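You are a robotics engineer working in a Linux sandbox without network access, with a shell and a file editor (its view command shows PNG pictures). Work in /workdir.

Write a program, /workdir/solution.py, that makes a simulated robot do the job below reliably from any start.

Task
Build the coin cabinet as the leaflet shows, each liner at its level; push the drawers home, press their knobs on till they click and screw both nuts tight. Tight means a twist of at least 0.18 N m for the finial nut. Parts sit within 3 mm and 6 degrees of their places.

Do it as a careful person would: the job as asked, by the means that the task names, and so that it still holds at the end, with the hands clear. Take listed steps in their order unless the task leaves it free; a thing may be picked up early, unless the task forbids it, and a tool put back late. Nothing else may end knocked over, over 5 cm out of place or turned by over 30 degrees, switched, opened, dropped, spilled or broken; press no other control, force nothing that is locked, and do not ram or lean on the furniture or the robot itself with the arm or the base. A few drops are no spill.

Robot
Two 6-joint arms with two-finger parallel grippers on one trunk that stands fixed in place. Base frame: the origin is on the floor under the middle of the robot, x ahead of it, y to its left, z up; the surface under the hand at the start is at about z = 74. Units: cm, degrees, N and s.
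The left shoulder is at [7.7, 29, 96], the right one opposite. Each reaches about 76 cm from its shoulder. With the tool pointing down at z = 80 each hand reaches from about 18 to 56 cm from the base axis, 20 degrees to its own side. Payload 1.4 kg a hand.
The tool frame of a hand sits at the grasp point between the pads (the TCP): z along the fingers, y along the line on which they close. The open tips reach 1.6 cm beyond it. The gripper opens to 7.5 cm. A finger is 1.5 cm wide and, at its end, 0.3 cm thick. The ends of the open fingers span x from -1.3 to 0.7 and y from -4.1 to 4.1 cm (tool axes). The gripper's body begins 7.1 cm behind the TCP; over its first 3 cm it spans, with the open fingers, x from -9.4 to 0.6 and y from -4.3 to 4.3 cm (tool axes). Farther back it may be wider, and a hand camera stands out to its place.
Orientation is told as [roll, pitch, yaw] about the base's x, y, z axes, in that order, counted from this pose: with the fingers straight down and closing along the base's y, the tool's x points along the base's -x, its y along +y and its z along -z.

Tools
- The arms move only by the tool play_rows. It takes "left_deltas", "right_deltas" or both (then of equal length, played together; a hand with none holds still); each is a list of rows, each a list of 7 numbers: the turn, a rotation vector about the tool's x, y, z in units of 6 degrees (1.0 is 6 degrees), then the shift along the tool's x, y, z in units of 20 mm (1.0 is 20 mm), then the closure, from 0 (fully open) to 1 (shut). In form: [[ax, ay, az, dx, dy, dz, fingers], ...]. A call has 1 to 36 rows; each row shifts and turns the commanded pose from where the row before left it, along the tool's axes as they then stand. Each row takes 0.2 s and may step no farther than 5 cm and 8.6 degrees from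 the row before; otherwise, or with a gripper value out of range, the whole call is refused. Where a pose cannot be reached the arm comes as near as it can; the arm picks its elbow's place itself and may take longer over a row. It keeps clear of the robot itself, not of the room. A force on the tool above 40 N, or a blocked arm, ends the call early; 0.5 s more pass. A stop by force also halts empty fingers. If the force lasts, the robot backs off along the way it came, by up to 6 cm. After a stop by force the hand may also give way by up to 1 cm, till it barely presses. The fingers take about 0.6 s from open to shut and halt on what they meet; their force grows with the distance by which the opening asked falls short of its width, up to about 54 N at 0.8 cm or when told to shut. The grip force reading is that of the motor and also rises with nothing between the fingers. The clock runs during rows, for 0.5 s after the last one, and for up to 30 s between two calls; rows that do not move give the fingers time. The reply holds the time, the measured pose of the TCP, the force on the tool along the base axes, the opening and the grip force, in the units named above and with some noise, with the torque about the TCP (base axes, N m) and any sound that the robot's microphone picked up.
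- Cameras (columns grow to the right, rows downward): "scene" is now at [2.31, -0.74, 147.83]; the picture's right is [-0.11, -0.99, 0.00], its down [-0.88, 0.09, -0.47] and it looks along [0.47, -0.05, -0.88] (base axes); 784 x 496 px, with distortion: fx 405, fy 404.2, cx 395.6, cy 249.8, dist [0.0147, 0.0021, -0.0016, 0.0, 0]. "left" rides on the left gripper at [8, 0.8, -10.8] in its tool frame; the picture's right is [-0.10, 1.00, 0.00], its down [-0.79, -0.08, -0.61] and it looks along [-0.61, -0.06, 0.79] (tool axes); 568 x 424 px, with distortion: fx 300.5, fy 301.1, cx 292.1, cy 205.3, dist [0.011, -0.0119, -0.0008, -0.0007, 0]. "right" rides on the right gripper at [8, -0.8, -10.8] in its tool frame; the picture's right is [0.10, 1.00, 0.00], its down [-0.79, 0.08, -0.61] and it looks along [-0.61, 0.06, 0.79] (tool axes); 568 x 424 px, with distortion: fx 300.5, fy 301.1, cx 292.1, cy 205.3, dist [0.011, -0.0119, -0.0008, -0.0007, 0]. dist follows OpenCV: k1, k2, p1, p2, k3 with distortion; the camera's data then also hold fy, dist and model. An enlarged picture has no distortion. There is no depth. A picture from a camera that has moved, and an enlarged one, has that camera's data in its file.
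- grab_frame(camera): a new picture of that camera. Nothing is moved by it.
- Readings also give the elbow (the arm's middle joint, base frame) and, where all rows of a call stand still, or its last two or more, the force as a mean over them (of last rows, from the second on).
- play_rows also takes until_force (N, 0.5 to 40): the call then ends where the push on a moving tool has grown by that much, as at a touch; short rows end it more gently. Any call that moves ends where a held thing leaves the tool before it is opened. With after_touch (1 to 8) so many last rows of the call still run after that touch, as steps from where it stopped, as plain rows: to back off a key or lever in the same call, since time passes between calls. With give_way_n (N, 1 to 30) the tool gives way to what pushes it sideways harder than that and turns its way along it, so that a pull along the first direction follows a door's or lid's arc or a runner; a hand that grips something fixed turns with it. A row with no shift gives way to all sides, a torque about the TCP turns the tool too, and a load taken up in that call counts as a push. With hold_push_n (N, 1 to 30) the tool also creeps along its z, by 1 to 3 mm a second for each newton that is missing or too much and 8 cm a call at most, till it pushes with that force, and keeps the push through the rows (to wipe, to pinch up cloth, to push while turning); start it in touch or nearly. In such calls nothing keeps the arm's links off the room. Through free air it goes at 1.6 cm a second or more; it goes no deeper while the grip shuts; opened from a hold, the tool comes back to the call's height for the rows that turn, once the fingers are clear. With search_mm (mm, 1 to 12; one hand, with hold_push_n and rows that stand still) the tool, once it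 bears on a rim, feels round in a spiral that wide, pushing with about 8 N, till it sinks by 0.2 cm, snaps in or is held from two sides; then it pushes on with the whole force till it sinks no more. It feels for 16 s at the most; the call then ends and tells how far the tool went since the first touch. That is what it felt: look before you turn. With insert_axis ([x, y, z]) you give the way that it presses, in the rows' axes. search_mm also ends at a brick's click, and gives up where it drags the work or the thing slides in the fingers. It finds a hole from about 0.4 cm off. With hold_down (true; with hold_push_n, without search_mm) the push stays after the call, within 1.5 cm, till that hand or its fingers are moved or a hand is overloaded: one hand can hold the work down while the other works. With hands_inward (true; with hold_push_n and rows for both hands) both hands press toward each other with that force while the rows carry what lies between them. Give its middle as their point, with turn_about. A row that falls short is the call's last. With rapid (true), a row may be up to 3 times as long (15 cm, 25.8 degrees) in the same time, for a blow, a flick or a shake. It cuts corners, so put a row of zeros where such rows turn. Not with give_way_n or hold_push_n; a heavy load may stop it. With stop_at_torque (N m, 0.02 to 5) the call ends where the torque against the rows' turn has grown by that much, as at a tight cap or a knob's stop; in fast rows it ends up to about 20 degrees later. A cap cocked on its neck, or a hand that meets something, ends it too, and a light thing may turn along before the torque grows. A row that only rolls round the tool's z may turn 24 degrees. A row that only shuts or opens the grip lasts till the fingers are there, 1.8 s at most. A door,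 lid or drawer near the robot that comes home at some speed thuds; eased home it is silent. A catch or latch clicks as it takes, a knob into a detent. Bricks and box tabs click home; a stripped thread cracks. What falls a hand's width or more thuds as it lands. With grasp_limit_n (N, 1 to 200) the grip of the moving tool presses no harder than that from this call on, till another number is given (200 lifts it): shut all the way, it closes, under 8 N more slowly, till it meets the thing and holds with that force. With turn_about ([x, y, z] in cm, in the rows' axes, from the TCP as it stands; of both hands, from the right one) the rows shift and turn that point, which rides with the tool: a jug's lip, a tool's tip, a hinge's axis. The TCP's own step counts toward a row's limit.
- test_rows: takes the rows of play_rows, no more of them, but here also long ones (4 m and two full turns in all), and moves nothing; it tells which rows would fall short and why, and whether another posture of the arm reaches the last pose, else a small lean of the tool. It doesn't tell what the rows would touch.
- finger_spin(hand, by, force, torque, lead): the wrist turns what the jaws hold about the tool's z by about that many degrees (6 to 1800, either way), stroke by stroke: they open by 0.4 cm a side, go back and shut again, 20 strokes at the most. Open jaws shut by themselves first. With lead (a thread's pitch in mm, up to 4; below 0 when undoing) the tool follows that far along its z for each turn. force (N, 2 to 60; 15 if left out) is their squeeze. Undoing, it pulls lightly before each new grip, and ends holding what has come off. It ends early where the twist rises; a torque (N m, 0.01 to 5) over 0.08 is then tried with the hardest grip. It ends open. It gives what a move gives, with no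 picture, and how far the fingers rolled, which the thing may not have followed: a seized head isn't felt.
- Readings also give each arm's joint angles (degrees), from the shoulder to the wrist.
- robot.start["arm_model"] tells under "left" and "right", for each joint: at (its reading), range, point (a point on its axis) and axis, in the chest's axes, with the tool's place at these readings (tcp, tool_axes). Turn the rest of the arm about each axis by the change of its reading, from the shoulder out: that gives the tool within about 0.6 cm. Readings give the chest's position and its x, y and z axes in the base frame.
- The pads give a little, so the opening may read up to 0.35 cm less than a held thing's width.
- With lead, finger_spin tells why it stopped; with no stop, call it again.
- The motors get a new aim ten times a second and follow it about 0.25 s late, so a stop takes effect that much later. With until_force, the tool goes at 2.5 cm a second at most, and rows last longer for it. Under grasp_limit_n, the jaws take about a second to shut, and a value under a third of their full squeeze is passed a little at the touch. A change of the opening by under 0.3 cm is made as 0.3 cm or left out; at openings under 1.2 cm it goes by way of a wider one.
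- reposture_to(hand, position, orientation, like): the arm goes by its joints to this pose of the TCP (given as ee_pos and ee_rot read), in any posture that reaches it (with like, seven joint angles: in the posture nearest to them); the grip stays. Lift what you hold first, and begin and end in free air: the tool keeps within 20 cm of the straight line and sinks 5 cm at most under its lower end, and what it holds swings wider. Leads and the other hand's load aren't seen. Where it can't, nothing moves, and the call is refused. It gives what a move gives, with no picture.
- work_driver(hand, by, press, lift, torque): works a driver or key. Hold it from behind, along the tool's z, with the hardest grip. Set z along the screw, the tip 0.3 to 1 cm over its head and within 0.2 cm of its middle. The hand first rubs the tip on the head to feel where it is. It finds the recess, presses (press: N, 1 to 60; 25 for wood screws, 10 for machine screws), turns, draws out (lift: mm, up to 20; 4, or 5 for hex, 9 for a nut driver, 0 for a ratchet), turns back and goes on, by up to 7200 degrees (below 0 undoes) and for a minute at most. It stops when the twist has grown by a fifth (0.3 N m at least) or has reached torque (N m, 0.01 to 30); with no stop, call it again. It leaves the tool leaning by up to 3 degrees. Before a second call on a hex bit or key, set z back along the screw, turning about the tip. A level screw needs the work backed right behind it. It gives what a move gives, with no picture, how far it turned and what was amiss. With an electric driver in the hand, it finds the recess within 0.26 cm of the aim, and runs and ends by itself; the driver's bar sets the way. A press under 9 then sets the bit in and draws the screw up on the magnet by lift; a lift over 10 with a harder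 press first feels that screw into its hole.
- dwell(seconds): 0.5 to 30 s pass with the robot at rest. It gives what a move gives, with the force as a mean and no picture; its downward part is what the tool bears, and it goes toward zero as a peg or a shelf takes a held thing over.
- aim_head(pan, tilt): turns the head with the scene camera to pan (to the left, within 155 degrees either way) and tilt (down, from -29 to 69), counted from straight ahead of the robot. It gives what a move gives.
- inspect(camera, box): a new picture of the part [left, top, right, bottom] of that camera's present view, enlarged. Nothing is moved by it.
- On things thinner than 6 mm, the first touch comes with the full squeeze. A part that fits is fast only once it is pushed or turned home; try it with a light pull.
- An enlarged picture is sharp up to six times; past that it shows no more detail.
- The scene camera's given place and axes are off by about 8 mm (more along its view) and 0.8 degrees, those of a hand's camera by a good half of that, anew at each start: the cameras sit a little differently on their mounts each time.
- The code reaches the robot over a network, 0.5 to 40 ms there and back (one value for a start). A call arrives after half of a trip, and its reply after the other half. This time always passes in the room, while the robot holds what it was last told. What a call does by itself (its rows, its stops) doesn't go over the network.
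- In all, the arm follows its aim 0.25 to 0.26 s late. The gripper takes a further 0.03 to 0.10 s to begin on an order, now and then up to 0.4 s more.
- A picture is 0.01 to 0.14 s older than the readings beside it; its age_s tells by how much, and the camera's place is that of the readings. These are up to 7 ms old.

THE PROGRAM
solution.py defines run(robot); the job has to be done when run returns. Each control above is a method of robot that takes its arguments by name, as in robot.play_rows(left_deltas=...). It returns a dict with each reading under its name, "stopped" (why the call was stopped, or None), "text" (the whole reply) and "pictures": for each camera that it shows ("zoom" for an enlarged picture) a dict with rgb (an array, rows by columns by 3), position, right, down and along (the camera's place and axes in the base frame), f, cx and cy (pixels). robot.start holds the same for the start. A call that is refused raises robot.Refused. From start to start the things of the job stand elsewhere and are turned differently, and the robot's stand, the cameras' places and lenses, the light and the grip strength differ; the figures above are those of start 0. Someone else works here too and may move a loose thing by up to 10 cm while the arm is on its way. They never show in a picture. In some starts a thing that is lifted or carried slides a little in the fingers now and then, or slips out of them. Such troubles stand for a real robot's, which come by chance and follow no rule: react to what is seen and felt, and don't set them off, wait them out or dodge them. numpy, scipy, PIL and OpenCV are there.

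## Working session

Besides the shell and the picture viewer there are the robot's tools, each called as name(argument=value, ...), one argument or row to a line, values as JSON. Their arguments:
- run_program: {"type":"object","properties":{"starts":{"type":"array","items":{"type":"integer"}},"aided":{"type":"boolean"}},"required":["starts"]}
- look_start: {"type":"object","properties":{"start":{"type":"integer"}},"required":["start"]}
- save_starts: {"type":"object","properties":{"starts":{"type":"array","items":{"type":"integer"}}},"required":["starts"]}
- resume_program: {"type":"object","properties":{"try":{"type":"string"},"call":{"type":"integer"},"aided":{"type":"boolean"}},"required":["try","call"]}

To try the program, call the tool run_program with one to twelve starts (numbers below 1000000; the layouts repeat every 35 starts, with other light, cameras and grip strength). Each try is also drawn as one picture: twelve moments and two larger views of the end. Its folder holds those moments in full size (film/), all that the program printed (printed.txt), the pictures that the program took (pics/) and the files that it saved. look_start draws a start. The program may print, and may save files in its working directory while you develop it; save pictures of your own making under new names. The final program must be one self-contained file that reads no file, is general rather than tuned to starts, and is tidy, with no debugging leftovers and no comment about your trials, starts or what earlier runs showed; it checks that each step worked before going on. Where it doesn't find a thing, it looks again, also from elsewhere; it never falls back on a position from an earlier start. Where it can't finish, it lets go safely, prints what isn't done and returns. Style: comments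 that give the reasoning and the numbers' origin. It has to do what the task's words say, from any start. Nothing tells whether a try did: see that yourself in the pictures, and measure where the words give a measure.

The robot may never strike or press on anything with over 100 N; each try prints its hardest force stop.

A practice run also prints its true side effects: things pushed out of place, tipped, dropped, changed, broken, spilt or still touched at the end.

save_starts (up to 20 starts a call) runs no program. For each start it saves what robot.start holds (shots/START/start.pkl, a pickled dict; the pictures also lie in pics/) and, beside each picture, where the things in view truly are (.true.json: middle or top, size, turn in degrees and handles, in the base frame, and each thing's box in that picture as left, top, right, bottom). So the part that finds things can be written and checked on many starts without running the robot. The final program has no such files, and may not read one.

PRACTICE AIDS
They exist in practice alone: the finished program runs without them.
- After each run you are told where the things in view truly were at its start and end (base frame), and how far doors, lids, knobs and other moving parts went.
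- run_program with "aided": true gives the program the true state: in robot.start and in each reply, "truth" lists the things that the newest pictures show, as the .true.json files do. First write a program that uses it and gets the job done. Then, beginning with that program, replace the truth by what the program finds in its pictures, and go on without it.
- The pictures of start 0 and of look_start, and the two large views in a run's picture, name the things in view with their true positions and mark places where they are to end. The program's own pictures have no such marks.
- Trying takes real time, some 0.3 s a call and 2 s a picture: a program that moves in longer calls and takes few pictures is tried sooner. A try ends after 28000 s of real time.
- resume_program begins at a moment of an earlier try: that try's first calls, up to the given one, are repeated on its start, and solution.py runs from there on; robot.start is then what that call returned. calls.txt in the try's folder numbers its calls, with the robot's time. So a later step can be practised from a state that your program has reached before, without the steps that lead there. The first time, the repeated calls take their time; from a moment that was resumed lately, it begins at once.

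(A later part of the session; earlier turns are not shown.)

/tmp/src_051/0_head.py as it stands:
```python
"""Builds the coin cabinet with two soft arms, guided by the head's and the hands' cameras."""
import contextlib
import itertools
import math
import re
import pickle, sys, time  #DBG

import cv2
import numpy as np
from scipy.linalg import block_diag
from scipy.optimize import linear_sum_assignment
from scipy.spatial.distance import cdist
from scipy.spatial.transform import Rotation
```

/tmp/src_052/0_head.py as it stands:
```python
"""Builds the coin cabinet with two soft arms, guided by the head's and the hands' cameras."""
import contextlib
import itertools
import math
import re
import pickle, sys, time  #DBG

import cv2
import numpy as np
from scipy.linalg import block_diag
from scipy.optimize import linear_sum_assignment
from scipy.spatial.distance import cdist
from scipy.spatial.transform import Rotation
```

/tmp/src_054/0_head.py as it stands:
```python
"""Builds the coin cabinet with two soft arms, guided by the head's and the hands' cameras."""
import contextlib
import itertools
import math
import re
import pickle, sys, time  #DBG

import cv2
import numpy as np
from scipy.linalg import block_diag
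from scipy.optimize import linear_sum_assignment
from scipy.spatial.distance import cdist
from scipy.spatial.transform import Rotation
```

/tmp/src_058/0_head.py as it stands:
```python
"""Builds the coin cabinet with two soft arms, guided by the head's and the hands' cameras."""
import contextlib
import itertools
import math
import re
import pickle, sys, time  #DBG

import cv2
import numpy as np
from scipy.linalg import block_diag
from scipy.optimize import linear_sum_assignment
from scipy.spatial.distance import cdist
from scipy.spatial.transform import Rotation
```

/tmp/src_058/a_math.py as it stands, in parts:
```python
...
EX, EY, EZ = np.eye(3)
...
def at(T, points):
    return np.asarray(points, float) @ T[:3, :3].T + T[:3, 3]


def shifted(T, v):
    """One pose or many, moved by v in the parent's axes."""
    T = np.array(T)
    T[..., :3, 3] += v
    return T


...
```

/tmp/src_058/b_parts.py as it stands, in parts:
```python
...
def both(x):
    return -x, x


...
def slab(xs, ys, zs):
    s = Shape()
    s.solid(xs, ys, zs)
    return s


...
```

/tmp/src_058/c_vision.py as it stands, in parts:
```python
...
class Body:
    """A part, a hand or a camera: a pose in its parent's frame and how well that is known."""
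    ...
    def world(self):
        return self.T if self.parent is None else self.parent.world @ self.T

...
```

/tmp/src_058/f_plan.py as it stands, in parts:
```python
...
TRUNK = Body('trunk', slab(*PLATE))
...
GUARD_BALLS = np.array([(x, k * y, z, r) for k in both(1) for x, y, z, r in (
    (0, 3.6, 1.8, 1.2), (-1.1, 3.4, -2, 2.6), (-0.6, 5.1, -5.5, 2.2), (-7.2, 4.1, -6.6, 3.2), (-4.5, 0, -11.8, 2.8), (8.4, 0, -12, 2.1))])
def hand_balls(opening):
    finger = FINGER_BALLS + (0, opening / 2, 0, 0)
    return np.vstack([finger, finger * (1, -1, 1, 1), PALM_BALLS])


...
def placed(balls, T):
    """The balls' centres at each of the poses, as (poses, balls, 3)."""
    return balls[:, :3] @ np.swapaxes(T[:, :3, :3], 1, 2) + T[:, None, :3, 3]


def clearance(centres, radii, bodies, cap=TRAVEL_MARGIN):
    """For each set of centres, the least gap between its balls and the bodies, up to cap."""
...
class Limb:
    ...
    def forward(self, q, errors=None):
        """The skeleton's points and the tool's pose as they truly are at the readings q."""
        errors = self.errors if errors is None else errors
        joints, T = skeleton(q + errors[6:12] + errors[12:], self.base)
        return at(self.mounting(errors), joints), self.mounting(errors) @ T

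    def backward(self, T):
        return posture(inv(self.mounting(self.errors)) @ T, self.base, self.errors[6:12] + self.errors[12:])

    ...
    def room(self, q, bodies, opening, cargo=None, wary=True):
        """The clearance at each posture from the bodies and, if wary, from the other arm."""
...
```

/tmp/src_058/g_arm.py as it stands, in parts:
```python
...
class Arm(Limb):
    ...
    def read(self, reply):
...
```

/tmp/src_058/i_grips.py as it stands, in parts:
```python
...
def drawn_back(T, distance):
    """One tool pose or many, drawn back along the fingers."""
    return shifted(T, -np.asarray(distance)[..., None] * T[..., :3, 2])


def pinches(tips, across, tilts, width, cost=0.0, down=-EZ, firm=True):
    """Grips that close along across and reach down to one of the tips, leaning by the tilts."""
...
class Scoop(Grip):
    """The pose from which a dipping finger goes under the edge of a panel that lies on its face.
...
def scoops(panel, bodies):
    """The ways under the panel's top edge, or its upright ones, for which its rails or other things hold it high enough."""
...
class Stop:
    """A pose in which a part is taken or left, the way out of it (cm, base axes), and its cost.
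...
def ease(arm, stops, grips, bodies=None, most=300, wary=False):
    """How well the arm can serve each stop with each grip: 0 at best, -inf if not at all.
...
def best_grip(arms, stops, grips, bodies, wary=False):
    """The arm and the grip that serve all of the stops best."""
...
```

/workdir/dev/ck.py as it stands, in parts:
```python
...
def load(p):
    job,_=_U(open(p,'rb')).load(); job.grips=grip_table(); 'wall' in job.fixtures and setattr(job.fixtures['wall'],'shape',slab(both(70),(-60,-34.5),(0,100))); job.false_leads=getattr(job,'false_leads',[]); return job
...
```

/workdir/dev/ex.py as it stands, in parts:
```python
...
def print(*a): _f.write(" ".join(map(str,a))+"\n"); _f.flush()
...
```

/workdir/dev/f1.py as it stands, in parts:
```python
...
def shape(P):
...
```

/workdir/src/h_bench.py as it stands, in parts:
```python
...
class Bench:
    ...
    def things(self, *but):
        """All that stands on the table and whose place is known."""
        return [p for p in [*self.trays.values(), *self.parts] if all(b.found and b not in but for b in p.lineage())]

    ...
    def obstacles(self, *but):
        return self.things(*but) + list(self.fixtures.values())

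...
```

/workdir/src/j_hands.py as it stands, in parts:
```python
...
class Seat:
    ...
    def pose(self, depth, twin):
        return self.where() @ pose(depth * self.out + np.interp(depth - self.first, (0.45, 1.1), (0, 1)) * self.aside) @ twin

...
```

```bash
cd /workdir && cat > dev/t29.py <<'E'
exec(open('/workdir/dev/ck.py').read())
J=load('runs/059_start90/ck_end.pkl'); s=J.sides[1]
print(s.T[:3,3],s.T[:3,0],s.T[:3,1],s.T[:3,2], s.shape.lo, s.shape.hi)
for b in J.things(): 
    if np.linalg.norm(b.middle-s.middle)<22: print(b.name,at(b.world,b.shape.corners).min(0),at(b.world,b.shape.corners).max(0))
S0=scoops(s,[J.fixtures['table']]); S=scoops(s,J.obstacles(s)); print(len(S0),len(S))
for a in J.arms:
    e=ease(a,[Stop(s.T,4*EZ)],S0)[0]; ok=np.flatnonzero(np.isfinite(e)); print(a.name,'joints ok',len(ok))
    out=[]
    for j in ok:
        w=S0[j]; T=s.T@w.T; Ts=np.array([drawn_back(T,w.back),T,s.T@shifted(w.T,w.under)]); q,sl=a.backward(Ts)
        tr=clearance(placed(GUARD_BALLS,a.forward(q)[1]),GUARD_BALLS[:,3],[TRUNK]).min()
        k=TRUNK.shape; TRUNK.shape=slab((0,1),(0,1),(0,1))
        r={b.name:round(float(a.room(q,[b],w.width+.8,wary=False).min()),2) for b in J.obstacles(s)}; TRUNK.shape=k
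        out.append((min(tr,*r.values()),round(e[j],1),w.final.T[:3,3],T[:3,2],T[:3,0],round(tr,2),{k:v for k,v in r.items() if v<0.1}))
    for o in sorted(out,key=lambda o:-o[0])[:8]: print('  ',*o)
E
python3 dev/t29.py | cut -c1-220
```

```text
[45.81 24.27 77.61] [0.1  0.99 0.04] [ 0.03  0.04 -1.  ] [-0.99  0.1  -0.02] [[-5.5  -0.66  0.  ]
 [-5.42  0.66  3.03]
 [-5.42  0.66  5.84]
 [-5.42  0.66  8.65]
 [ 4.12  0.66  0.53]
 [ 5.12  0.66  0.53]] [[ 5.5   0.66 12.  ]
 [ 4.12  1.22  3.33]
 [ 4.12  1.22  6.14]
 [ 4.12  1.22  8.95]
 [ 4.5   1.22 11.47]
 [ 5.49  1.22 11.47]]
left tray [18.83 16.04 74.04] [53.87 47.67 77.27]
plinth [32.83 -4.79 74.  ] [46.45 12.54 89.9 ]
left side [33.89  9.04 75.38] [44.94 11.25 87.38]
right side [33.31 18.78 75.88] [46.39 30.99 78.51]
back [51.19 26.34 74.6 ] [52.01 37.99 86.25]
drawer 1 [20.32 18.31 74.95] [30.1  29.96 77.26]
drawer 2 [20.04 33.42 74.86] [29.84 45.09 77.24]
drawer 3 [32.81 18.63 74.84] [42.42 30.14 77.16]
drawer 4 [32.49 33.64 74.89] [42.27 45.3  77.21]
584 0
left joints ok 107
   -0.51 -1.8 [ 3.92  0.   13.04] [ 0.77 -0.31 -0.56] [-0.31 -0.95  0.1 ] 1.01 {'drawer 3': -0.51, 'plate': -0.02}
   -0.58 -1.8 [ 3.92  0.   11.94] [ 0.77 -0.31 -0.56] [-0.31 -0.95  0.1 ] 0.56 {'drawer 3': -0.51, 'drawer 4': -0.5, 'plate': -0.58}
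   -0.65 -1.5 [-3.67  0.   13.15] [ 0.66 -0.55 -0.52] [-0.5  -0.83  0.25] 0.47 {'drawer 1': 0.03, 'drawer 3': -0.65, 'plate': -0.42}
   -0.66 -1.0 [-2.39  0.   13.15] [ 0.66 -0.55 -0.52] [-0.5  -0.83  0.25] 0.6 {'drawer 3': -0.66, 'drawer 4': -0.49, 'plate': -0.29}
   -0.76 -1.5 [-3.67  0.   12.65] [ 0.66 -0.55 -0.52] [-0.5  -0.83  0.25] 0.21 {'drawer 1': -0.27, 'drawer 2': -0.18, 'drawer 3': -0.76, 'plate': -0.7}
   -0.8 -1.0 [-2.39  0.   12.65] [ 0.66 -0.55 -0.52] [-0.5  -0.83  0.25] 0.34 {'drawer 1': 0.02, 'drawer 2': -0.15, 'drawer 3': -0.8, 'drawer 4': -0.8, 'plate': -0.57}
   -1.02 -0.3 [ 3.67  0.   13.15] [ 0.76  0.45 -0.47] [-0.32  0.89  0.32] 1.2 {'drawer 1': -0.98, 'drawer 3': -0.68, 'plate': -1.02}
   -1.04 -1.5 [-3.67  0.   12.05] [ 0.66 -0.55 -0.52] [-0.5  -0.83  0.25] -0.09 {'left tray': 0.09, 'drawer 1': -0.62, 'drawer 2': -0.53, 'drawer 3': -1.04, 'drawer 4': -0.25, 'plate': -1.02}
right joints ok 108
   -1.17 -0.7 [-6.65  0.    7.58] [ 0.58  0.74 -0.33] [ 0.81 -0.54  0.22] 1.3 {'left tray': -0.37, 'left side': -0.6, 'drawer 1': -1.16, 'drawer 3': -0.32, 'plate': -1.17}
   -1.27 -2.2 [-6.65  0.   10.38] [ 0.58  0.67 -0.47] [ 0.81 -0.5   0.29] 1.3 {'left tray': -0.04, 'left side': -0.45, 'drawer 1': -1.15, 'drawer 3': -0.68, 'plate': -1.27, 'mast': -0.26}
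   -1.43 -2.1 [-6.15  0.   10.38] [ 0.58  0.67 -0.47] [ 0.81 -0.5   0.29] 1.3 {'left tray': -0.34, 'left side': -0.81, 'drawer 1': -1.21, 'drawer 3': -0.74, 'plate': -1.43, 'mast': -0.2}
   -1.49 -1.7 [-6.65  0.    7.58] [ 0.58  0.67 -0.47] [ 0.81 -0.5   0.29] 1.3 {'left tray': 0.02, 'left side': -1.49, 'drawer 1': -1.05, 'drawer 3': -0.35}
   -1.59 -2.0 [-5.55  0.   10.38] [ 0.58  0.67 -0.47] [ 0.81 -0.5   0.29] 1.3 {'left tray': -0.6, 'left side': -1.16, 'drawer 1': -1.31, 'drawer 3': -0.74, 'plate': -1.59, 'mast': -0.19}
   -1.81 -0.0 [-6.65  0.   10.38] [ 0.58  0.67 -0.47] [-0.81  0.5  -0.29] 0.77 {'plinth': -0.1, 'left side': -1.81, 'drawer 3': -0.13}
   -1.87 -1.2 [-6.65  0.   10.38] [ 0.59  0.78 -0.22] [-0.81  0.57 -0.15] 0.65 {'plinth': 0.05, 'left side': -1.87, 'drawer 3': -0.05}
   -1.95 -0.1 [-6.65  0.   10.38] [ 0.58  0.74 -0.33] [-0.81  0.54 -0.22] 0.69 {'plinth': -0.04, 'left side': -1.95, 'drawer 3': -0.09}
```

```bash
cd /workdir && cat > dev/t30.py <<'E'
exec(open('/workdir/dev/ck.py').read())
import time
def scoops2(panel, bodies):
    lo, hi = panel.shape.lo[0], panel.shape.hi[0]
    k = (hi - lo).argmin()
    up, found = np.eye(3)[k] * np.sign(panel.world[2, k]), []
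    balls = hand_balls((hi - lo)[k] + 2 * Scoop.SPARE)
    for inward, share, depth in itertools.product((*both(EZ), *both(np.cross(up, EZ))), np.linspace(-0.8, 0.8, 9), (0.6, 1.1, 1.7)):
        corner = (lo + hi) / 2 + (share * np.cross(up, inward) - inward - up) * (hi - lo) / 2
        for final in pinches([corner + depth * inward + up * (hi - lo) / 2], up, (-45,-30, -15, 0, 15, 30,45), (hi - lo)[k],
                             0.5 * abs(share), inward, depth > 1 and inward[2] < 0):
                found += [Scoop(final, corner, inward, up, abs(inward @ (hi - lo)), depth, dip) for dip in (18, 26, 36, 46)]
    T = panel.world @ np.array([shifted(s.T, s.under) for s in found])
    lifted = Body('lifted', panel.shape, panel.world @ pose(0.1 * up))
    return [s for s, room in zip(found, clearance(placed(balls, T), balls[:, 3], [lifted, *bodies])) if room > -0.05]
J=load('runs/059_start90/ck_end.pkl'); s=J.sides[1]
def trial(name):
    t=time.time(); S=scoops2(s,J.obstacles(s)); print(name,'scoops',len(scoops(s,J.obstacles(s))),len(S),end=' ')
    try:
        a,w=best_grip(J.arms,[Stop(s.T,4*EZ)],S,J.obstacles(s)); print('  ',a.name,w.final.T[:3,3],w.final.T[:3,2],w.under,w.rise,(s.T@w.T)[:3,2],'%.1f'%(time.time()-t))
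    except Trouble as e: print('  ',e)
trial('now')
T=pickle.load(open('/tmp/fallen90.pkl','rb'))
for dx in (-2,0,2):
  for dy in (-2,0,2,15):
    s.T=shifted(T,(dx,dy,0)); trial(f'{dx} {dy}')
E
python3 dev/t30.py | grep -v "^GRIP" | sed 's/GRIP \([a-z]*\) \(-[0-9]\.[0-9]\).*/\1 \2/' | cut -c1-200; grep -n "left tray" -A12 src/b_parts.py | head -50
```

```text
now scoops 0 224    no hand reaches there
-2 -2 scoops 146 670 right -2.5
   right [-5.44  0.   10.87] [ 0.97  0.   -0.26] [ 2.4 -0.  -0. ] [ 2.9  -5.37  0.  ] [ 0.26  0.78 -0.57] 2.8
-2 0 scoops 126 596 left -3.7
   left [-0.07  0.   13.04] [ 0.26  0.   -0.97] [-0.  -0.  -1.3] [ 0.   -7.53 -4.46] [ 0.68  0.25 -0.69] 2.0
-2 2 scoops 123 532 left -3.7
   left [-0.18  0.   13.15] [ 0.5   0.   -0.87] [-0.  -0.  -1.3] [ 0.   -7.53 -4.46] [ 0.61  0.5  -0.62] 2.2
-2 15 scoops 83 624 right -2.2
   right [-6.15  0.    4.98] [ 0.87  0.   -0.5 ] [ 1.8 -0.  -0. ] [ 2.9  -5.37  0.  ] [ 0.51  0.7  -0.51] 2.9
0 -2 scoops 21 366 left -3.8
   left [-4.33  0.   12.54] [-0.26  0.   -0.97] [-0.  -0.  -1.8] [ 0.   -7.53 -4.46] [ 0.67 -0.26 -0.69] 3.1
0 0 scoops 4 258 right -3.3
   right [-5.44  0.    1.13] [0.97 0.   0.26] [ 2.4 -0.  -0. ] [ 1.34 -2.3   0.  ] [-0.25  0.92 -0.3 ] 3.1
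0 2 scoops 0 171 right -4.4
   right [-6.54  0.    1.13] [0.97 0.   0.26] [ 1.3 -0.  -0. ] [ 1.34 -2.3   0.  ] [-0.25  0.92 -0.3 ] 2.2
0 15 scoops 3 336 left -2.0
   left [-5.55  0.    1.38] [ 0.87  0.   -0.5 ] [ 2.4 -0.  -0. ] [ 2.9  -5.37  0.  ] [ 0.51  0.7  -0.51] 1.5
2 -2 scoops 82 535 right -2.0
   right [-5.4  0.   1.2] [1. 0. 0.] [ 2.4 -0.  -0. ] [ 1.34 -2.3   0.  ] [ 0.    0.95 -0.31] 1.7
2 0 scoops 83 476 right -3.8
   right [-5.44  0.    1.13] [0.97 0.   0.26] [ 2.4 -0.  -0. ] [ 1.34 -2.3   0.  ] [-0.25  0.92 -0.3 ] 1.5
2 2 scoops 88 403 left -6.4
   left [ 4.47  0.   13.04] [-0.26  0.   -0.97] [-0.  -0.  -1.3] [ 0.   -7.53 -4.46] [ 0.67 -0.26 -0.69] 1.6
2 15 scoops 89 621 left -2.3
   left [-6.04  0.    4.87] [ 0.97  0.   -0.26] [ 1.8 -0.  -0. ] [ 4.16 -6.81  0.  ] [ 0.26  0.67 -0.69] 1.7
217:    'left tray': tray_shape(15.5, [((8.55, 11.45), (2.85, 15.15), 0.3), ((8.55, 11.45), (-15.15, -2.85), 0.3),
218-                                   ((14.38, 16.02), both(6.49), 2.3)]),
219-    'right tray': tray_shape(15.97, [((14.3, 16.2), (-14.73, -4.35), 1.1)]
220-                             + [((x - 1.02, x + 1.02), (y - 1.02, y + 1.02), 0.68) for x, y in KNOB_HOLDERS]),
221-}
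222-# The top lies on battens.
223-SHAPES['right tray'].solid((4.9, 16.7), (-0.6, 15.0), (TRAY_HEIGHT, TOP_REST - 0.05))
```

```bash
cd /workdir && ls && ls src dev && wc -l src/* && cat dev/final.sh && cat dev/final_run.py
```

```text
dev
mm.py
mont.py
pics
runs
shots
solution.py
src
start0
v
dev:
G.json
b1.py
b2.py
b3.py
b4.py
b5.py
b6.py
ck.py
d.sh
dry.sh
e0.py
e1.py
e2.py
e3.py
e4.py
e5.py
e6.py
ed.py
ex.py
f1.py
final.sh
final_run.py
g1.py
g2.py
g3.py
geo.py
k1.py
k2.py
k3.py
kn.py
kn2.py
kn3.py
l
l1.py
l2.py
lib.py
mk.sh
p1.py
p2.py
pa
pb.py
pb2.py
pb3.py
pb4.py
pb5.py
prelude.py
rs.py
s1.py
sh.py
st1.py
sum.sh
sw.py
t1.py
t10.py
t11.py
t12.py
t13.py
t14.py
t15.py
t16.py
t17.py
t18.py
t19.py
t2.py
t20.py
t21.py
t22.py
t23.py
t24.py
t25.py
t26.py
t27.py
t28.py
t29.py
t3.py
t30.py
t31.py
t32.py
t33.py
t34.py
t35.py
t36.py
t4.py
t5.py
t6.py
t7.py
t8.py
t9.py
world.py
x1.py
x2.py
x3.py
x4.py
x5.py
x_drop.py
x_side.py

src:
0_head.py
a_math.py
b_parts.py
c_vision.py
d_kin.py
e_find.py
f_plan.py
g_arm.py
h_bench.py
i_grips.py
j_hands.py
k_job.py
y_run.py
    13 src/0_head.py
   104 src/a_math.py
   223 src/b_parts.py
   299 src/c_vision.py
    66 src/d_kin.py
   197 src/e_find.py
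   203 src/f_plan.py
   233 src/g_arm.py
   482 src/h_bench.py
   292 src/i_grips.py
   655 src/j_hands.py
   549 src/k_job.py
    21 src/y_run.py
  3337 total
#!/bin/bash
# the build without anything of the development
cd /workdir
{ cat src/0_head.py; for f in src/[a-x]*.py dev/final_run.py; do echo; echo; cat $f; done; } | grep -v '#DBG' > solution.py
python3 -c "import ast;ast.parse(open('solution.py').read())"; grep -n "log(\|dump(\|snap(" solution.py | grep -v "np.log\|math.log"; python3 -m pyflakes solution.py 2>&1 | head; wc solution.py
def run(robot):
    job = Job(robot)
    steps = job.steps()
    for i, (name, step, needed) in enumerate(steps):
        if not job.attempt(name, step) and needed:
            print('Not done:', ', '.join(name for name, _, needed in steps[i:] if needed))
            break
    else:
        print('The cabinet is built.')
    job.finish()
```

```bash
cd /workdir && cat src/j_hands.py
```

```text
# ---------------------------------------------------------------------------
# Handling: taking a part, carrying it, feeding it into its seat and letting go
# ---------------------------------------------------------------------------
PARK = np.array([10.0, -30, 95, 80, 0, 0])     # the hand is high, close in and out of the head's view
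# The pads fix a held part's place across the fingers; it may slide and swivel between them.
IN_HAND, SLID = spread((0.25, 0.08, 0.25), (0.7, 2.5, 0.7)), spread((0.9, 0.1, 0.9), (1, 10, 1))


def across_sight(doubt, sight):
    """The doubt with little left of it along a level line of sight, where only the apparent size of a thing would tell."""
    sight = np.r_[unit(sight), 0, 0, 0]
    keep = np.eye(6) - np.clip(1 - 2 * abs(sight[2]), 0, 0.8) * np.outer(sight, sight)
    return keep @ doubt @ keep


class Seat:
    """Where a part goes, and how.

    where() gives its pose from what was last seen of the hosts, a dict of their doubts. It comes in
    against out, a direction in that pose's frame, and meets something that has to fit at each
    of the gates (cm from home). It is let go at one of the shorts (cm from home), after it has
    been lowered by sink. Until just before the first gate it keeps aside by a vector.
    """

    def __init__(self, where, hosts=None, gates=(), out=EZ, shorts=(0,), air=1.0, sink=0.0, aside=(0, 0, 0)):
        self.where, self.hosts, self.gates, self.out, self.shorts = where, hosts or {}, gates, out, shorts
        self.first, self.sink, self.aside = max(gates, default=0), sink, np.array(aside)
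        self.hover = max(self.first, 0.3) + air

    def pose(self, depth, twin):
        return self.where() @ pose(depth * self.out + np.interp(depth - self.first, (0.45, 1.1), (0, 1)) * self.aside) @ twin

    def depth(self, part):
        return at(inv(self.where()), part.world[:3, 3]) @ self.out

    def outward(self):
        return self.where()[:3, :3] @ self.out

    def stops(self, kind):
        return [Stop(self.pose(short, S), self.outward() * (self.hover - short), 0.15 * short, S, short)
                for S in twins(kind) for short in self.shorts]

    def rest(self, depth, twin=np.eye(4)):
        """The pose in which a part that is let go at this depth comes to rest."""
        return shifted(self.pose(depth, twin), -self.sink * EZ)

    def shaken(self):
        """The hosts' doubts after a jolt. What is held in a seat has no more play than before."""
        return {host: doubt if doubt is LOOSE_FIT else 12 * doubt for host, doubt in self.hosts.items()}

    def rests(self, part):
        """The poses in which the part may be left. One that is let go short of home may stay as far in as it has got."""
        depth = np.clip(self.depth(part), 0, max(self.shorts) and max(self.shorts) + 0.5)
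        return [self.rest(depth, S) for S in twins(part.kind)]

    def off(self, part):
        """How far the worst corner of the part lies from its place; for a round part, the worst end."""
        points = part.shape.corners * ((0, 0, 1) if isinstance(part.shape, Turned) else 1)
        return np.linalg.norm([at(T, points) - at(part.world, points) for T in self.rests(part)], axis=2).max(1).min()

    def near(self, part):
        """Whether the part lies within 2 cm of its way in."""
        return np.linalg.norm((part.world - self.pose(np.clip(self.depth(part), 0, self.first), np.eye(4)))[:3, 3]) < 2

    def takes(self, part, within=0.6):
        """Whether the part was seen in its place. If so, its height and tilt are the seat's from now on."""
        if self.off(part) > (within if self.gates else 1.5):
            return False
        T = min(self.rests(part), key=lambda T: apart(T, part.world)[1])
        part.move_to(nudged(T, gap(part.world, T) * (1, 1, 0, 0, 0, 1)))
        return True


class Hands(Bench):
    def __init__(self, robot):
        super().__init__(robot)
        self.grips = grip_table()

    def clicked(self):
        """Whether a knob has been heard to snap in during the present step."""
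        return 'snap' in self.link.heard

    def travel(self, arm, goal, must=True):
        """Go to the posture through free air. Returns whether there was a way."""
        cargo = upright = None
        if arm.held:
            cargo = np.vstack([skin(p, arm.tool.T) for p in self.parts if arm.tool in p.lineage()])
            upright = arm.held.T[:3, 2] if arm.held.kind == 'drawer' else None
        way = arm.route(goal, self.obstacles(arm.tool), arm.opening, cargo, upright)
        if way is None and must:
            raise Trouble(f'the {arm.name} arm has no free way')
        if way is None:
            return False
        arm.follow(way[1:], 12 if arm.held else 18)
        log('travel', arm.name, len(way) - 1, 'legs to', arm.tool.T[:3, 3], goal.round(), 'lag', arm.aim - arm.q)  #DBG
        return True

    def nearest(self, point):
        return min(self.arms, key=lambda arm: np.linalg.norm(arm.base - point))

    def park(self, arm):
        goal = PARK * (arm.side, 1, 1, 1, 1, 1)
        if np.abs(arm.q - goal).max() > 4:
            self.travel(arm, goal)

    def get_bearings(self, arm, tray):
        """The readings are some degrees off; views of the tray from well above it show by how much."""
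        for yaws, lean in (((0, 20, 40), 10), ((-50, -35, -20, 50, 70), -10)):
            q, slack = arm.backward(np.array([pose((min(tray.T[0, 3] - 6, 38), np.clip(tray.T[1, 3], -34, 34), 97),
                                                   rot(EZ, arm.side * yaw) @ rot(EY, 180 + lean)) for yaw in yaws]))
            self.travel(arm, q[(np.minimum(slack, 5) - 0.01 * np.arange(len(q)) - 5 * arm.unlucky(q)).argmax()])
            if not self.look([arm], {}):
                raise Trouble(f'the {arm.name} hand does not recognise its tray')
        log('errors', arm.errors[:6] * (1, 1, 1, 57, 57, 57), arm.errors[6:])  #DBG

    def best_opening(self, arm, part, T, grip):
        """The opening that leaves the fingers most room as they come to the pose T or leave it."""
        q, width = arm.reach([drawn_back(T, d) for d in spaced(0, grip.back, 1)]), grip.width
        bodies = self.obstacles(part) if isinstance(part.shape, Turned) else self.obstacles()
        spares = np.minimum([SPARE, 0.55, 0.7, 0.9], (FULL_OPENING - width) / 2)
        room = [min(arm.room(q, bodies, width + 2 * s, wary=False).min(), s) + 0.1 * s for s in spares]
        return width + 2 * spares[np.argmax(room)]

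    def see_loose(self, arm, part):
        """Measure a part that lies before the hand."""
        around = at(part.world, corners(part.shape.bounds[0] - 1, part.shape.bounds[1] + 1))
        aslant = part.fallen or part.kind in WELL_RADII and part.world[2, 2] < math.cos(math.radians(2))
        doubt = resting(0.3, 2.5, 0.4 if aslant else 0.06)
        if not (isinstance(part.shape, Turned) and part.parent is None):
            # A side's many rails find some edges anywhere near it.
            seen = self.look([arm], {part: doubt}, around, around if isinstance(part.shape, Turned) else None,
                             SEEN if part in self.sides else 0.5)
            part.doubted = not seen
            if part in self.sides and not seen:
                part.found = False
                self.false_leads.append(part.middle)
        # Half of a small round outline finds some edge in any attitude, so a fit that is less than good has to beat the others.
        elif not (seen := self.look([arm], {part: across_sight(doubt, part.middle - arm.camera.world[:3, 3])}, around, around, 0.78)):
            point, before = part.middle, part.T
            self.measure([arm], {})
            if not self.spot(part, [part.T, *self.attitudes(part.kind, *point[:2])], None, (0.4, 8), 0.58):
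                self.false_leads.append(point)
            elif part.T[:3, 2] @ before[:3, 2] > math.cos(math.radians(15)):
                part.T, seen = unspun(part.T, before), True
        if not seen or part.kind == 'knob' and self.lies_reversed(part):
            raise Trouble(f'the {part.name} is not where or as it was')

    def close_on(self, arm, part, grip, hold, force=200):
        """Bring the fingers round the part, by sight, and shut them. hold() is the hand's pose for that."""
        def short(distance):
            return drawn_back(hold(), distance)

        opening = self.best_opening(arm, part, hold(), grip)
        arm.open_to(opening)
        self.travel(arm, arm.reach(short(grip.back)))
        for _ in range(3):
            self.see_loose(arm, part)
            far = arm.miss(short(grip.back), TIPS) > 0.8
            arm.settle(short(grip.back), within=0.2, tries=2)
            if not far:
                break
        # A knob that is nudged rolls far, so the room is judged again from close by.
        if part.kind == 'knob' and arm.room(arm.reach([short(1), hold()]), self.obstacles(part), grip.width + 2 * SPARE,
                                            wary=False).min() < grip.least_room - 0.1:
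            raise Trouble(f'there is no room for that grip on the {part.name}')
        if abs(opening - (better := self.best_opening(arm, part, hold(), grip))) > 0.3:
            arm.open_to(better)
        arm.slide(short(0.4))
        arm.settle(hold(), within=0.1, tries=4)
        log(' at grip, miss', gap(arm.tool.T, hold()) * (1, 1, 1, 57, 57, 57), 'opening %.2f' % opening)  #DBG
        self.pinch(arm, part, grip, force)

    def pinch(self, arm, part, grip, force):
        opening = arm.opening
        arm.open_to(0, grasp_limit_n=force)
        log(' closed', arm.opening)  #DBG
        if not max(grip.width - (0.4 if force == 200 else 1), grip.width / 3) < arm.opening < grip.width + 0.3:
            arm.open_to(opening)
            arm.slide(drawn_back(arm.tool.T, grip.back))
            raise Trouble(f'the fingers missed the {part.name}')

    def take(self, part, move):
        arm, grip, stop = move.arm, move.grip, move.start
        part.T = part.T @ stop.twin
        log('TAKE', part.name, arm.name, 'score %.1f' % move.score, 'tcp', grip.T[:3, 3], 'z', grip.T[:3, 2], 'x', grip.T[:3, 0], 'to', move.end and (move.end.T[:3, 3], round(yaw_of(move.end.T))))  #DBG
        self.park(arm.other)
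        self.close_on(arm, part, grip, lambda: part.world @ grip.T)
        part.attach(arm.tool)
        arm.held, arm.grip, part.way_out = part, grip, None
        # The pads have squared the part up; only its place along them and its swivel stay as they were.
        off = part.T @ grip.T
        part.T = pose(off[:3, 3] * (1, 0, 1), rot(EY, math.degrees(rotvec(off)[1]))) @ inv(grip.T)
        arm.slide(shifted(arm.tool.T, stop.out + 0.3 * EZ), 4)
        self.check_grip(arm)

    def scoop(self, panel):
        """Take up a panel that lies on its face, and is too wide for the fingers."""
        def choose(arms):
            return best_grip(arms, [Stop(panel.T, 4 * EZ)], scoops(panel, self.obstacles(panel)), self.obstacles(panel))

        arm, way = choose(self.arms)
        self.park(arm.other)
        arm.open_to(way.width + 2 * SPARE)
        # The head alone hardly tells how high it lies, so the choice is made again after a close look.
        for _ in range(3):
            self.travel(arm, arm.reach(drawn_back(panel.T @ way.T, way.back)))
            self.see_loose(arm, panel)
            way = choose([arm])[1]
            if arm.miss(drawn_back(panel.T @ way.T, way.back), TIPS) < 1:
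                break
        log('SCOOP', arm.name, panel.T[:3, 3], way.final.T[:3, 3], way.final.T[:3, 2], way.under, way.rise, (panel.T @ way.T)[:3, 2])  #DBG
        # The finger is pressed lightly on what lies below, to get as far under the edge as may be.
        T = shifted(panel.T @ way.T, -0.1 * EZ)
        arm.settle(drawn_back(T, way.back), within=0.3, tries=1)
        arm.settle(T, within=0.1, tries=3)
        log('  before', gap(arm.tool.T, T) * (1, 1, 1, 57, 57, 57), arm.force)  #DBG
        arm.slide(shifted(arm.tool.T, panel.T[:3, :3] @ (way.under + 0.6 * unit(way.under))), 2)
        log('  under', gap(arm.tool.T, T) * (1, 1, 1, 57, 57, 57), arm.force, snap([arm.view(), self.head_view(at(panel.T, panel.shape.corners))], [panel], self.things()))  #DBG
        arm.slide(shifted(arm.tool.T, panel.T[:3, :3] @ way.rise), 3)
        log('  risen', gap(arm.tool.T, T) * (1, 1, 1, 57, 57, 57), arm.force, snap([arm.view(), self.head_view(at(panel.T, panel.shape.corners))], [panel], self.things()))  #DBG
        self.pinch(arm, panel, way.final, 200)
        arm.held, arm.grip, panel.parent, panel.T = panel, way.final, arm.tool, inv(way.final.T)
        arm.slide(shifted(arm.tool.T, 2.5 * EZ), 4)
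        self.check_grip(arm)
        self.look([arm], {panel: SLID}, at(panel.world, panel.shape.corners))

    def play_both(self, aims):
        """Run both arms through as many aims. Returns why they were stopped, if they were."""
        for i in range(0, len(aims[0]), 36):
            rows = {arm.name + '_deltas': arm.rows(own[i:i + 36]) for arm, own in zip(self.arms, aims)}
            if stopped := self.left.heed(self.link.call('play_rows', **rows)):
                self.right.aim = self.right.q
                return stopped
        return None

    def land(self, height, patience):
        """Lower both hands in small steps, each until it is at the height or has fallen behind its steps by patience."""
        asked = np.array([arm.tool.T[2, 3] for arm in self.arms])
        for _ in range(18):
            now = np.array([arm.tool.T[2, 3] for arm in self.arms])
            steps = 0.3 * ((now > height) & (now - asked < patience))
            log('  land', now - height, now - asked)  #DBG
            if not steps.any():
                break
            self.play_both([[arm.aim + arm.reach(shifted(arm.tool.T, -step * EZ)) - arm.q] for arm, step in zip(self.arms, steps)])
            asked -= steps

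    def carry_plinth(self, goal, height):
        """Lift the plinth by both rods, since it would swing round one, and set it down at the goal.

        The hands hold the rods at the height and keep their bearing; the rods roll between the pads.
        """
        plinth, lift = self.plinth, 3.5 * EZ
        midway = nudged(plinth.T, gap(goal, plinth.T) / 2)
        holds = []
        for arm in self.arms:
            rod = (0, arm.side * math.copysign(ROD_Y, midway[1, 1]), height)
            # The hands come from their own sides, so that the arms keep apart when the rods stand in a row.
            grips = [Grip(pose(R=rot(EZ, -arm.side * heading) @ rot(EY, 90 + dip)), 0.5, max(0, 60 - heading) / 15, 3.3)
                     for heading in range(20, 81, 10) for dip in (15, 30, 45)]
            stops = [Stop(pose(at(T, rod)), lift) for T in (plinth.T, midway, goal)]
            grip = best_grip([arm], stops, grips, self.obstacles(plinth))[1]
            holds.append(lambda T, rod=rod, grip=grip: pose(at(T, rod)) @ grip.T)
            self.close_on(arm, plinth, grip, lambda: holds[-1](plinth.T))
< truncated lines 265-392 >
... room > 1.25] if order else []
        centres, radii = worker.balls()
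        marks = [at(s.world, s.shape.outline(at(inv(s.world), self.head.T[:3, 3]))[0]) for s in subjects]
        marks = [m[np.argsort(np.linalg.norm(m - point, axis=1))[:300:6]] for m in marks]

        def shown(eye, points):
            rays = unit(points - eye)
            along = np.clip((centres - eye) @ rays.T, 0, np.linalg.norm(points - eye, axis=1))
            cut = (np.linalg.norm(eye + along[..., None] * rays - centres[:, None], axis=2) < radii[:, None]).any(0)
            return np.mean(~cut & ~hidden(points, eye, self.things()))

        order = sorted(order[:90], key=lambda k: -score[k] - 0.4 * sum(math.log(shown(eyes[k], m) + 0.02) for m in marks))
        arm.open_to(FULL_OPENING)
        for k in order[:3]:
            log(' watch', arm.name, 'from', eyes[k] - point, 'sine %.2f' % sine[k], [round(shown(eyes[k], m), 2) for m in marks])  #DBG
            try:
                if self.travel(arm, q[k], must=False):
                    return True
            except Trouble:
                arm.taboos.append(q[k])
                raise
        return False

    def nose(self, part, seat, twin):
        """The corners of the end that goes in first, in the part's frame."""
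        return part.shape.corners[np.argsort(part.shape.corners @ (twin[:3, :3].T @ seat.out))[:4]]

    def see_held(self, arms, seat, points, shaken=False):
        """Measure the held part against its hosts, with a close look at these points of it. Returns whether it was seen.

        Hosts that have been shaken may lie well off their places.
        """
        self.check_grip(arms[0])
        part = arms[0].held
        around = at(part.world, corners(points.min(0) - 2, points.max(0) + 2))
        hosts, before, pivot = seat.shaken() if shaken else seat.hosts, part.T, np.array([-0.4, 0, 0.8])
        if self.look(arms, {**hosts, part: IN_HAND}, around, around if isinstance(part.shape, Turned) else None):
            # A knob that is seen clear of the pads has been taken for something behind it.
            if part.kind != 'knob' or at(part.T, [(0, 0, 0.4), (0, 0, 1.5)])[:, 2].min() < FINGERTIP:
                return True
            part.T = before
            return self.measure(arms, {**hosts, part: IN_HAND / 25}, 0.3)
        # The part may have swivelled about the middle of the pads. A few edges would match in any pose.
        for angle in (0, 20, -20, 40, -40):
            part.T = pose(pivot, rot(EY, angle)) @ pose(-pivot) @ before
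            if self.measure(arms, {**seat.shaken(), part: SLID}, 0.62 if angle else 0.5, least=40):
                return True
        # What the fingers hide is taken to lie in them as before.
        part.T = before
        return sum(Trace(view, part, self.things(), 0).count for view in self.views) < 40 and self.measure(arms, hosts)

    def line_up(self, arms, seat, twin, within):
        """Hold the part just clear of its seat and square to it, by sight."""
        arm, part = arms[0], arms[0].held
        for _ in range(4):
            # A part can be set down by feel alone.
            if not self.see_held(arms, seat, self.nose(part, seat, twin)) and seat.gates:
                raise Trouble(f'the {part.name} or its place is not seen')
            goal, points = seat.pose(seat.hover, twin) @ inv(part.T), at(part.T, self.nose(part, seat, twin))
            miss = arm.miss(goal, points)
            log('  line up: miss %.2f' % miss, gap(part.world, seat.pose(seat.hover, twin)) * (1, 1, 1, 57, 57, 57))  #DBG
            arm.settle(goal, points, within, 3)
            if miss < 3 * within:
                break

    def astray(self, arm, seat, twin):
        """How far the held part's nose lies beside its way in, at the worst corner."""
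        part = arm.held
        return arm.miss(seat.pose(seat.depth(part), twin) @ inv(part.T), at(part.T, self.nose(part, seat, twin)))

    def step(self, arm, seat, twin, stride, steer):
        """Move the held part in by the stride and take out the share steer of its sideways error."""
        part = arm.held
        now = seat.depth(part)
        here, *ahead = arm.reach([seat.pose(d, twin) @ inv(part.T) for d in spaced(now, now - stride, 1)])
        arm.play(arm.paced(arm.aim + ahead - here + steer * (here - arm.q), 4))
        log('   step %.2f -> %.2f astray %.2f' % (stride, seat.depth(part), self.astray(arm, seat, twin)), gap(inv(seat.where()) @ part.world, inv(seat.where()) @ seat.pose(seat.depth(part), twin)) * (1, 1, 1, 57, 57, 57), 'lag', (arm.aim - arm.q).round(1), 'F', arm.force)  #DBG
        self.check_grip(arm)
        return now - seat.depth(part)

    def feed(self, arm, seat, twin, depth, stride, steer, patience):
        """Move the held part in to the depth. Returns False if something stops it.

        patience is by how many cm the part may fall behind its steps; 0.1 cm is 2 to 3 N downward.
        Sideways the arm is softer, and both the steps and the patience grow with that.
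        """
        owed, scale = 0.0, np.clip(arm.softness(seat.outward(), arm.tool.T[:3, 3]) / 0.1, 1, 3)
        while (left := seat.depth(arm.held) - depth) > 0.04:
            asked = min(stride * math.sqrt(scale), left + 0.02 + owed)
            owed = max(0, owed + asked - self.step(arm, seat, twin, asked, steer))
            if owed > patience * scale:
                return False
            # A long part that has caught with one corner swivels in the fingers and pushes the hand aside.
            if 1 < seat.depth(arm.held) < seat.first and self.astray(arm, seat, twin) > 0.75:
                raise Trouble(f'the {arm.held.name} has caught')
        return True

    def wiggle(self, arm, seat, twin, radius):
        """Rub the part round on what stops it, in three widening turns, until it sinks in."""
        part = arm.held
        now = seat.depth(part)
        nose = at(part.world, self.nose(part, seat, twin).mean(0))
        push = arm.lead(-2.5 * seat.outward(), nose)
        # The arm is stiff upward, so a level seat gets half the radius that way.
        sideways = seat.where()[:3, 1]
        across = np.cross(seat.outward(), sideways) * (1, 1, 0.5)
        for shares in np.linspace(0, 1, 36).reshape(3, 12):
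            poses = []
            for share in shares:
                angle, r = 6 * np.pi * share, radius * (0.4 + 0.6 * share)
                T = seat.where() @ pose(now * seat.out, rot(seat.out, 3 * r * math.sin(1.6 * angle))) @ twin @ inv(part.T)
                poses.append(shifted(T, r * (math.cos(angle) * across + math.sin(angle) * sideways)))
            # While the joints keep moving, their friction cancels out: the spiral needs no lead but the push.
            arm.play(arm.reach(poses) + push)
            log('   wiggle %.2f: %.2f' % (radius, seat.depth(part)), gap(inv(seat.where()) @ part.world, inv(seat.where()) @ seat.pose(seat.depth(part), twin)) * (1, 1, 1, 57, 57, 57), 'lag', (arm.aim - arm.q).round(1), 'F', arm.force)  #DBG
            if now - seat.depth(part) > 0.15:
                break
        arm.play(arm.paced([arm.reach(seat.pose(seat.depth(part), twin) @ inv(part.T)) + push], 4))

    def pass_gate(self, arm, seat, twin, gate, steer):
        """Ease the part through a place where it has to fit. Returns whether it went through."""
        beyond = max(gate - 0.6, gate / 2)
        for radius in (0.6, 0.9, 1.2, None):
            if self.feed(arm, seat, twin, beyond, 0.17, steer, 0.3 if radius == 0.6 else 0.4) or self.clicked():
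                return True
            if radius:
                self.wiggle(arm, seat, twin, radius)
        return False

    def feed_in(self, arm, seat, stop):
        """Take the part from its hover through the gates and home. Returns whether it got there."""
        part, twin, first = arm.held, stop.twin, seat.first
        # The joints take up their play on the way down; the last errors go just above the first gate.
        self.feed(arm, seat, twin, first + 0.3, 0.25, 0.7, 1.2)
        for _ in range(5 * bool(seat.gates)):
            if self.astray(arm, seat, twin) > 0.08 and seat.depth(part) > first + 0.05:
                self.step(arm, seat, twin, 0.02, 0.7)
        for gate in seat.gates:
            if gate < first and not self.feed(arm, seat, twin, gate + 0.25, 0.8, 0.2, 0.7):
                return False
            if not self.pass_gate(arm, seat, twin, gate, 0.3 if gate == first else 0):
                return False
        self.feed(arm, seat, twin, stop.short + 0.3, 0.8, 0.3 * bool(seat.sink), 0.7)
        # A part that goes all the way is fed on until it bears on its seat; sideways that would shove the host along.
        self.feed(arm, seat, twin, stop.short or (-0.6 if seat.outward()[2] > 0.5 else -0.15), 0.17, 0, 0.25)
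        if seat.depth(part) > stop.short + 0.3:
            return False
        if seat.sink:
            rest = seat.rest(seat.depth(part))
            self.feed(arm, Seat(lambda: rest), twin, 0, 0.25, 0, 0.6)
        return True

    def let_go(self, arm, host):
        part = arm.held
        arm.relax()
        part.attach(host)
        arm.held = None
        arm.open_to(self.best_opening(arm, part, arm.tool.T, arm.grip))
        arm.slide(drawn_back(arm.tool.T, arm.grip.back + 0.3))

    def looks_home(self, arms, seat, stop):
        """A host that slid away under the push would have felt the same as a part that went in."""
        part = arms[0].held
        self.see_held(arms, seat, part.shape.corners)
        log('  fed in: off %.2f' % seat.off(part))  #DBG
        return seat.off(part) < 0.55

    def put(self, arm, seat, stop, host, finish=None):
        """Carry the held part to its seat, feed it in and let go. finish() fastens it or checks on it before that."""
        part, twin, arms = arm.held, stop.twin, [arm]
        log('PUT', part.name, arm.name, seat.where()[:3, 3], stop.short)  #DBG
        self.travel(arm, arm.reach(seat.pose(seat.hover + 0.4, twin) @ inv(part.T)))
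        if seat.gates:
            way = [seat.pose(d, twin) @ inv(part.T) for d in spaced(seat.hover, stop.short, 5)]
            mouth = at(seat.pose(seat.gates[0], twin), self.nose(part, seat, twin).mean(0))
            postures = list(arm.reach(way + [drawn_back(way[-1], arm.grip.back)]))
            if self.watch(arm.other, mouth, [part, *seat.hosts], postures, outward=seat.outward()):
                arms.append(arm.other)
        for _ in range(4):
            self.line_up(arms, seat, twin, 0.12 if seat.gates else 0.3)
            clear = arm.tool.T
            # After a stop by force the part is drawn out as after any other failure, if it is still held.
            try:
                if self.feed_in(arm, seat, stop) and (finish is None or finish(arms, seat, stop)):
                    break
            except Trouble:
                if not arm.held:
                    raise
            self.check_grip(arm)
            if self.clicked():
                break
            arm.relax()
            fed = max(seat.hover - seat.depth(part), (clear - arm.tool.T)[:3, 3] @ seat.outward())
            arm.slide(shifted(arm.tool.T, seat.outward() * (fed + 0.5)), 4)
            seen = self.see_held(arms, seat, part.shape.corners, shaken=True)
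            log('  drawn out', seen, seat.depth(part))  #DBG
            # A pin that has stuck in its hole draws the drawer along; the fingertips will press it on.
            if seen and part.kind == 'knob' and seat.depth(part) < 0.8 * PIN_LENGTH:
                break
        else:
            raise Trouble(f'the {part.name} does not go in')
        self.let_go(arm, host)
        around = at(part.world, part.shape.corners)
        seen = (self.look(arms, {**seat.hosts, part: spread(0.15, 1)}, around, around if isinstance(part.shape, Turned) else None)
                or self.measure(arms, {**seat.shaken(), part: spread(0.3, 2)}))
        log(' placed', part.name, seen, 'off %.2f' % seat.off(part), gap(inv(seat.where()) @ part.world, inv(seat.where()) @ seat.pose(stop.short, twin)) * (1, 1, 1, 57, 57, 57))  #DBG
        if not (seen and seat.takes(part)):
            raise Trouble(f'the {part.name} is not seen in its place')

    def find_in_seat(self, part, seat, host):
        """Look for a part that was let go or lost near its seat. Returns whether it is home there.

        One that has stuck on its way in counts as loose again.
        """
        arm, last = self.nearest(seat.where()[:3, 3]), part.world
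        part.found, part.parent = True, host
        part.move_to(seat.rest(0))
        arms = [arm] * self.watch(arm, part.middle, [part], outward=seat.outward())
        around = at(part.world, part.shape.corners)
        self.look(arms, seat.hosts or {self.plinth: NUDGED}, around, around if isinstance(part.shape, Turned) else None)
        doubt = spread(0.15 + 0.4 * np.abs(host.world[:3, :3].T @ seat.outward()), 2)
        for depth in spaced(0, seat.first, 1.2):
            part.move_to(seat.rest(depth))
            if self.measure(arms, {**seat.hosts, part: doubt}, SEEN):
                # A side that has fallen down its rod may stand on the rim of its recess, 0.3 cm too high.
                if seat.takes(part, 0.3 if part in self.sides else 0.6):
                    return True
                part.way_out = seat.outward() * (seat.hover - seat.depth(part))
                part.attach(None)
                return False
        part.T, part.parent, part.found = last, None, False
        return False

    def push(self, body, point, seat, beyond, doubt, finish=None):
        """Push the body into its seat, and try to by beyond, with the fingertips at this point of its front.

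        finish() may press on from there.
        """
        def see():
            if not self.look([arm], {**seat.hosts, body: doubt}, at(body.world, body.shape.corners)):
                raise Trouble(f'the {body.name} is not seen')

        # The room is judged with the body at home and the fingers a little short of it.
        now, way_out = body.world, seat.outward() * (seat.depth(body) + 1)
        body.move_to(seat.where())
        try:
            arm, grip = best_grip(self.arms, [Stop(seat.pose(0.4, pose(point)), way_out)], pokes(), self.obstacles())
        finally:
            body.move_to(now)
        poke = pose(point) @ grip.T
        self.park(arm.other)
        arm.open_to(0, grasp_limit_n=20)
        self.travel(arm, arm.reach(seat.pose(seat.depth(body) + 1.3, poke)))
        see()
        arm.settle(seat.pose(seat.depth(body) + 0.6, poke), within=0.2, tries=2)
        arm.slide(seat.pose(0.3, poke), 3)
        arm.settle(seat.pose(-beyond, poke), within=0.08, tries=4)
        log(' pushed', gap(arm.tool.T, seat.pose(0, poke)) * (1, 1, 1, 57, 57, 57), arm.force)  #DBG
        if finish:
            finish(arm)
        arm.relax()
        arm.slide(seat.pose(2.5, poke))
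        body.move_to(seat.where())
        see()
```

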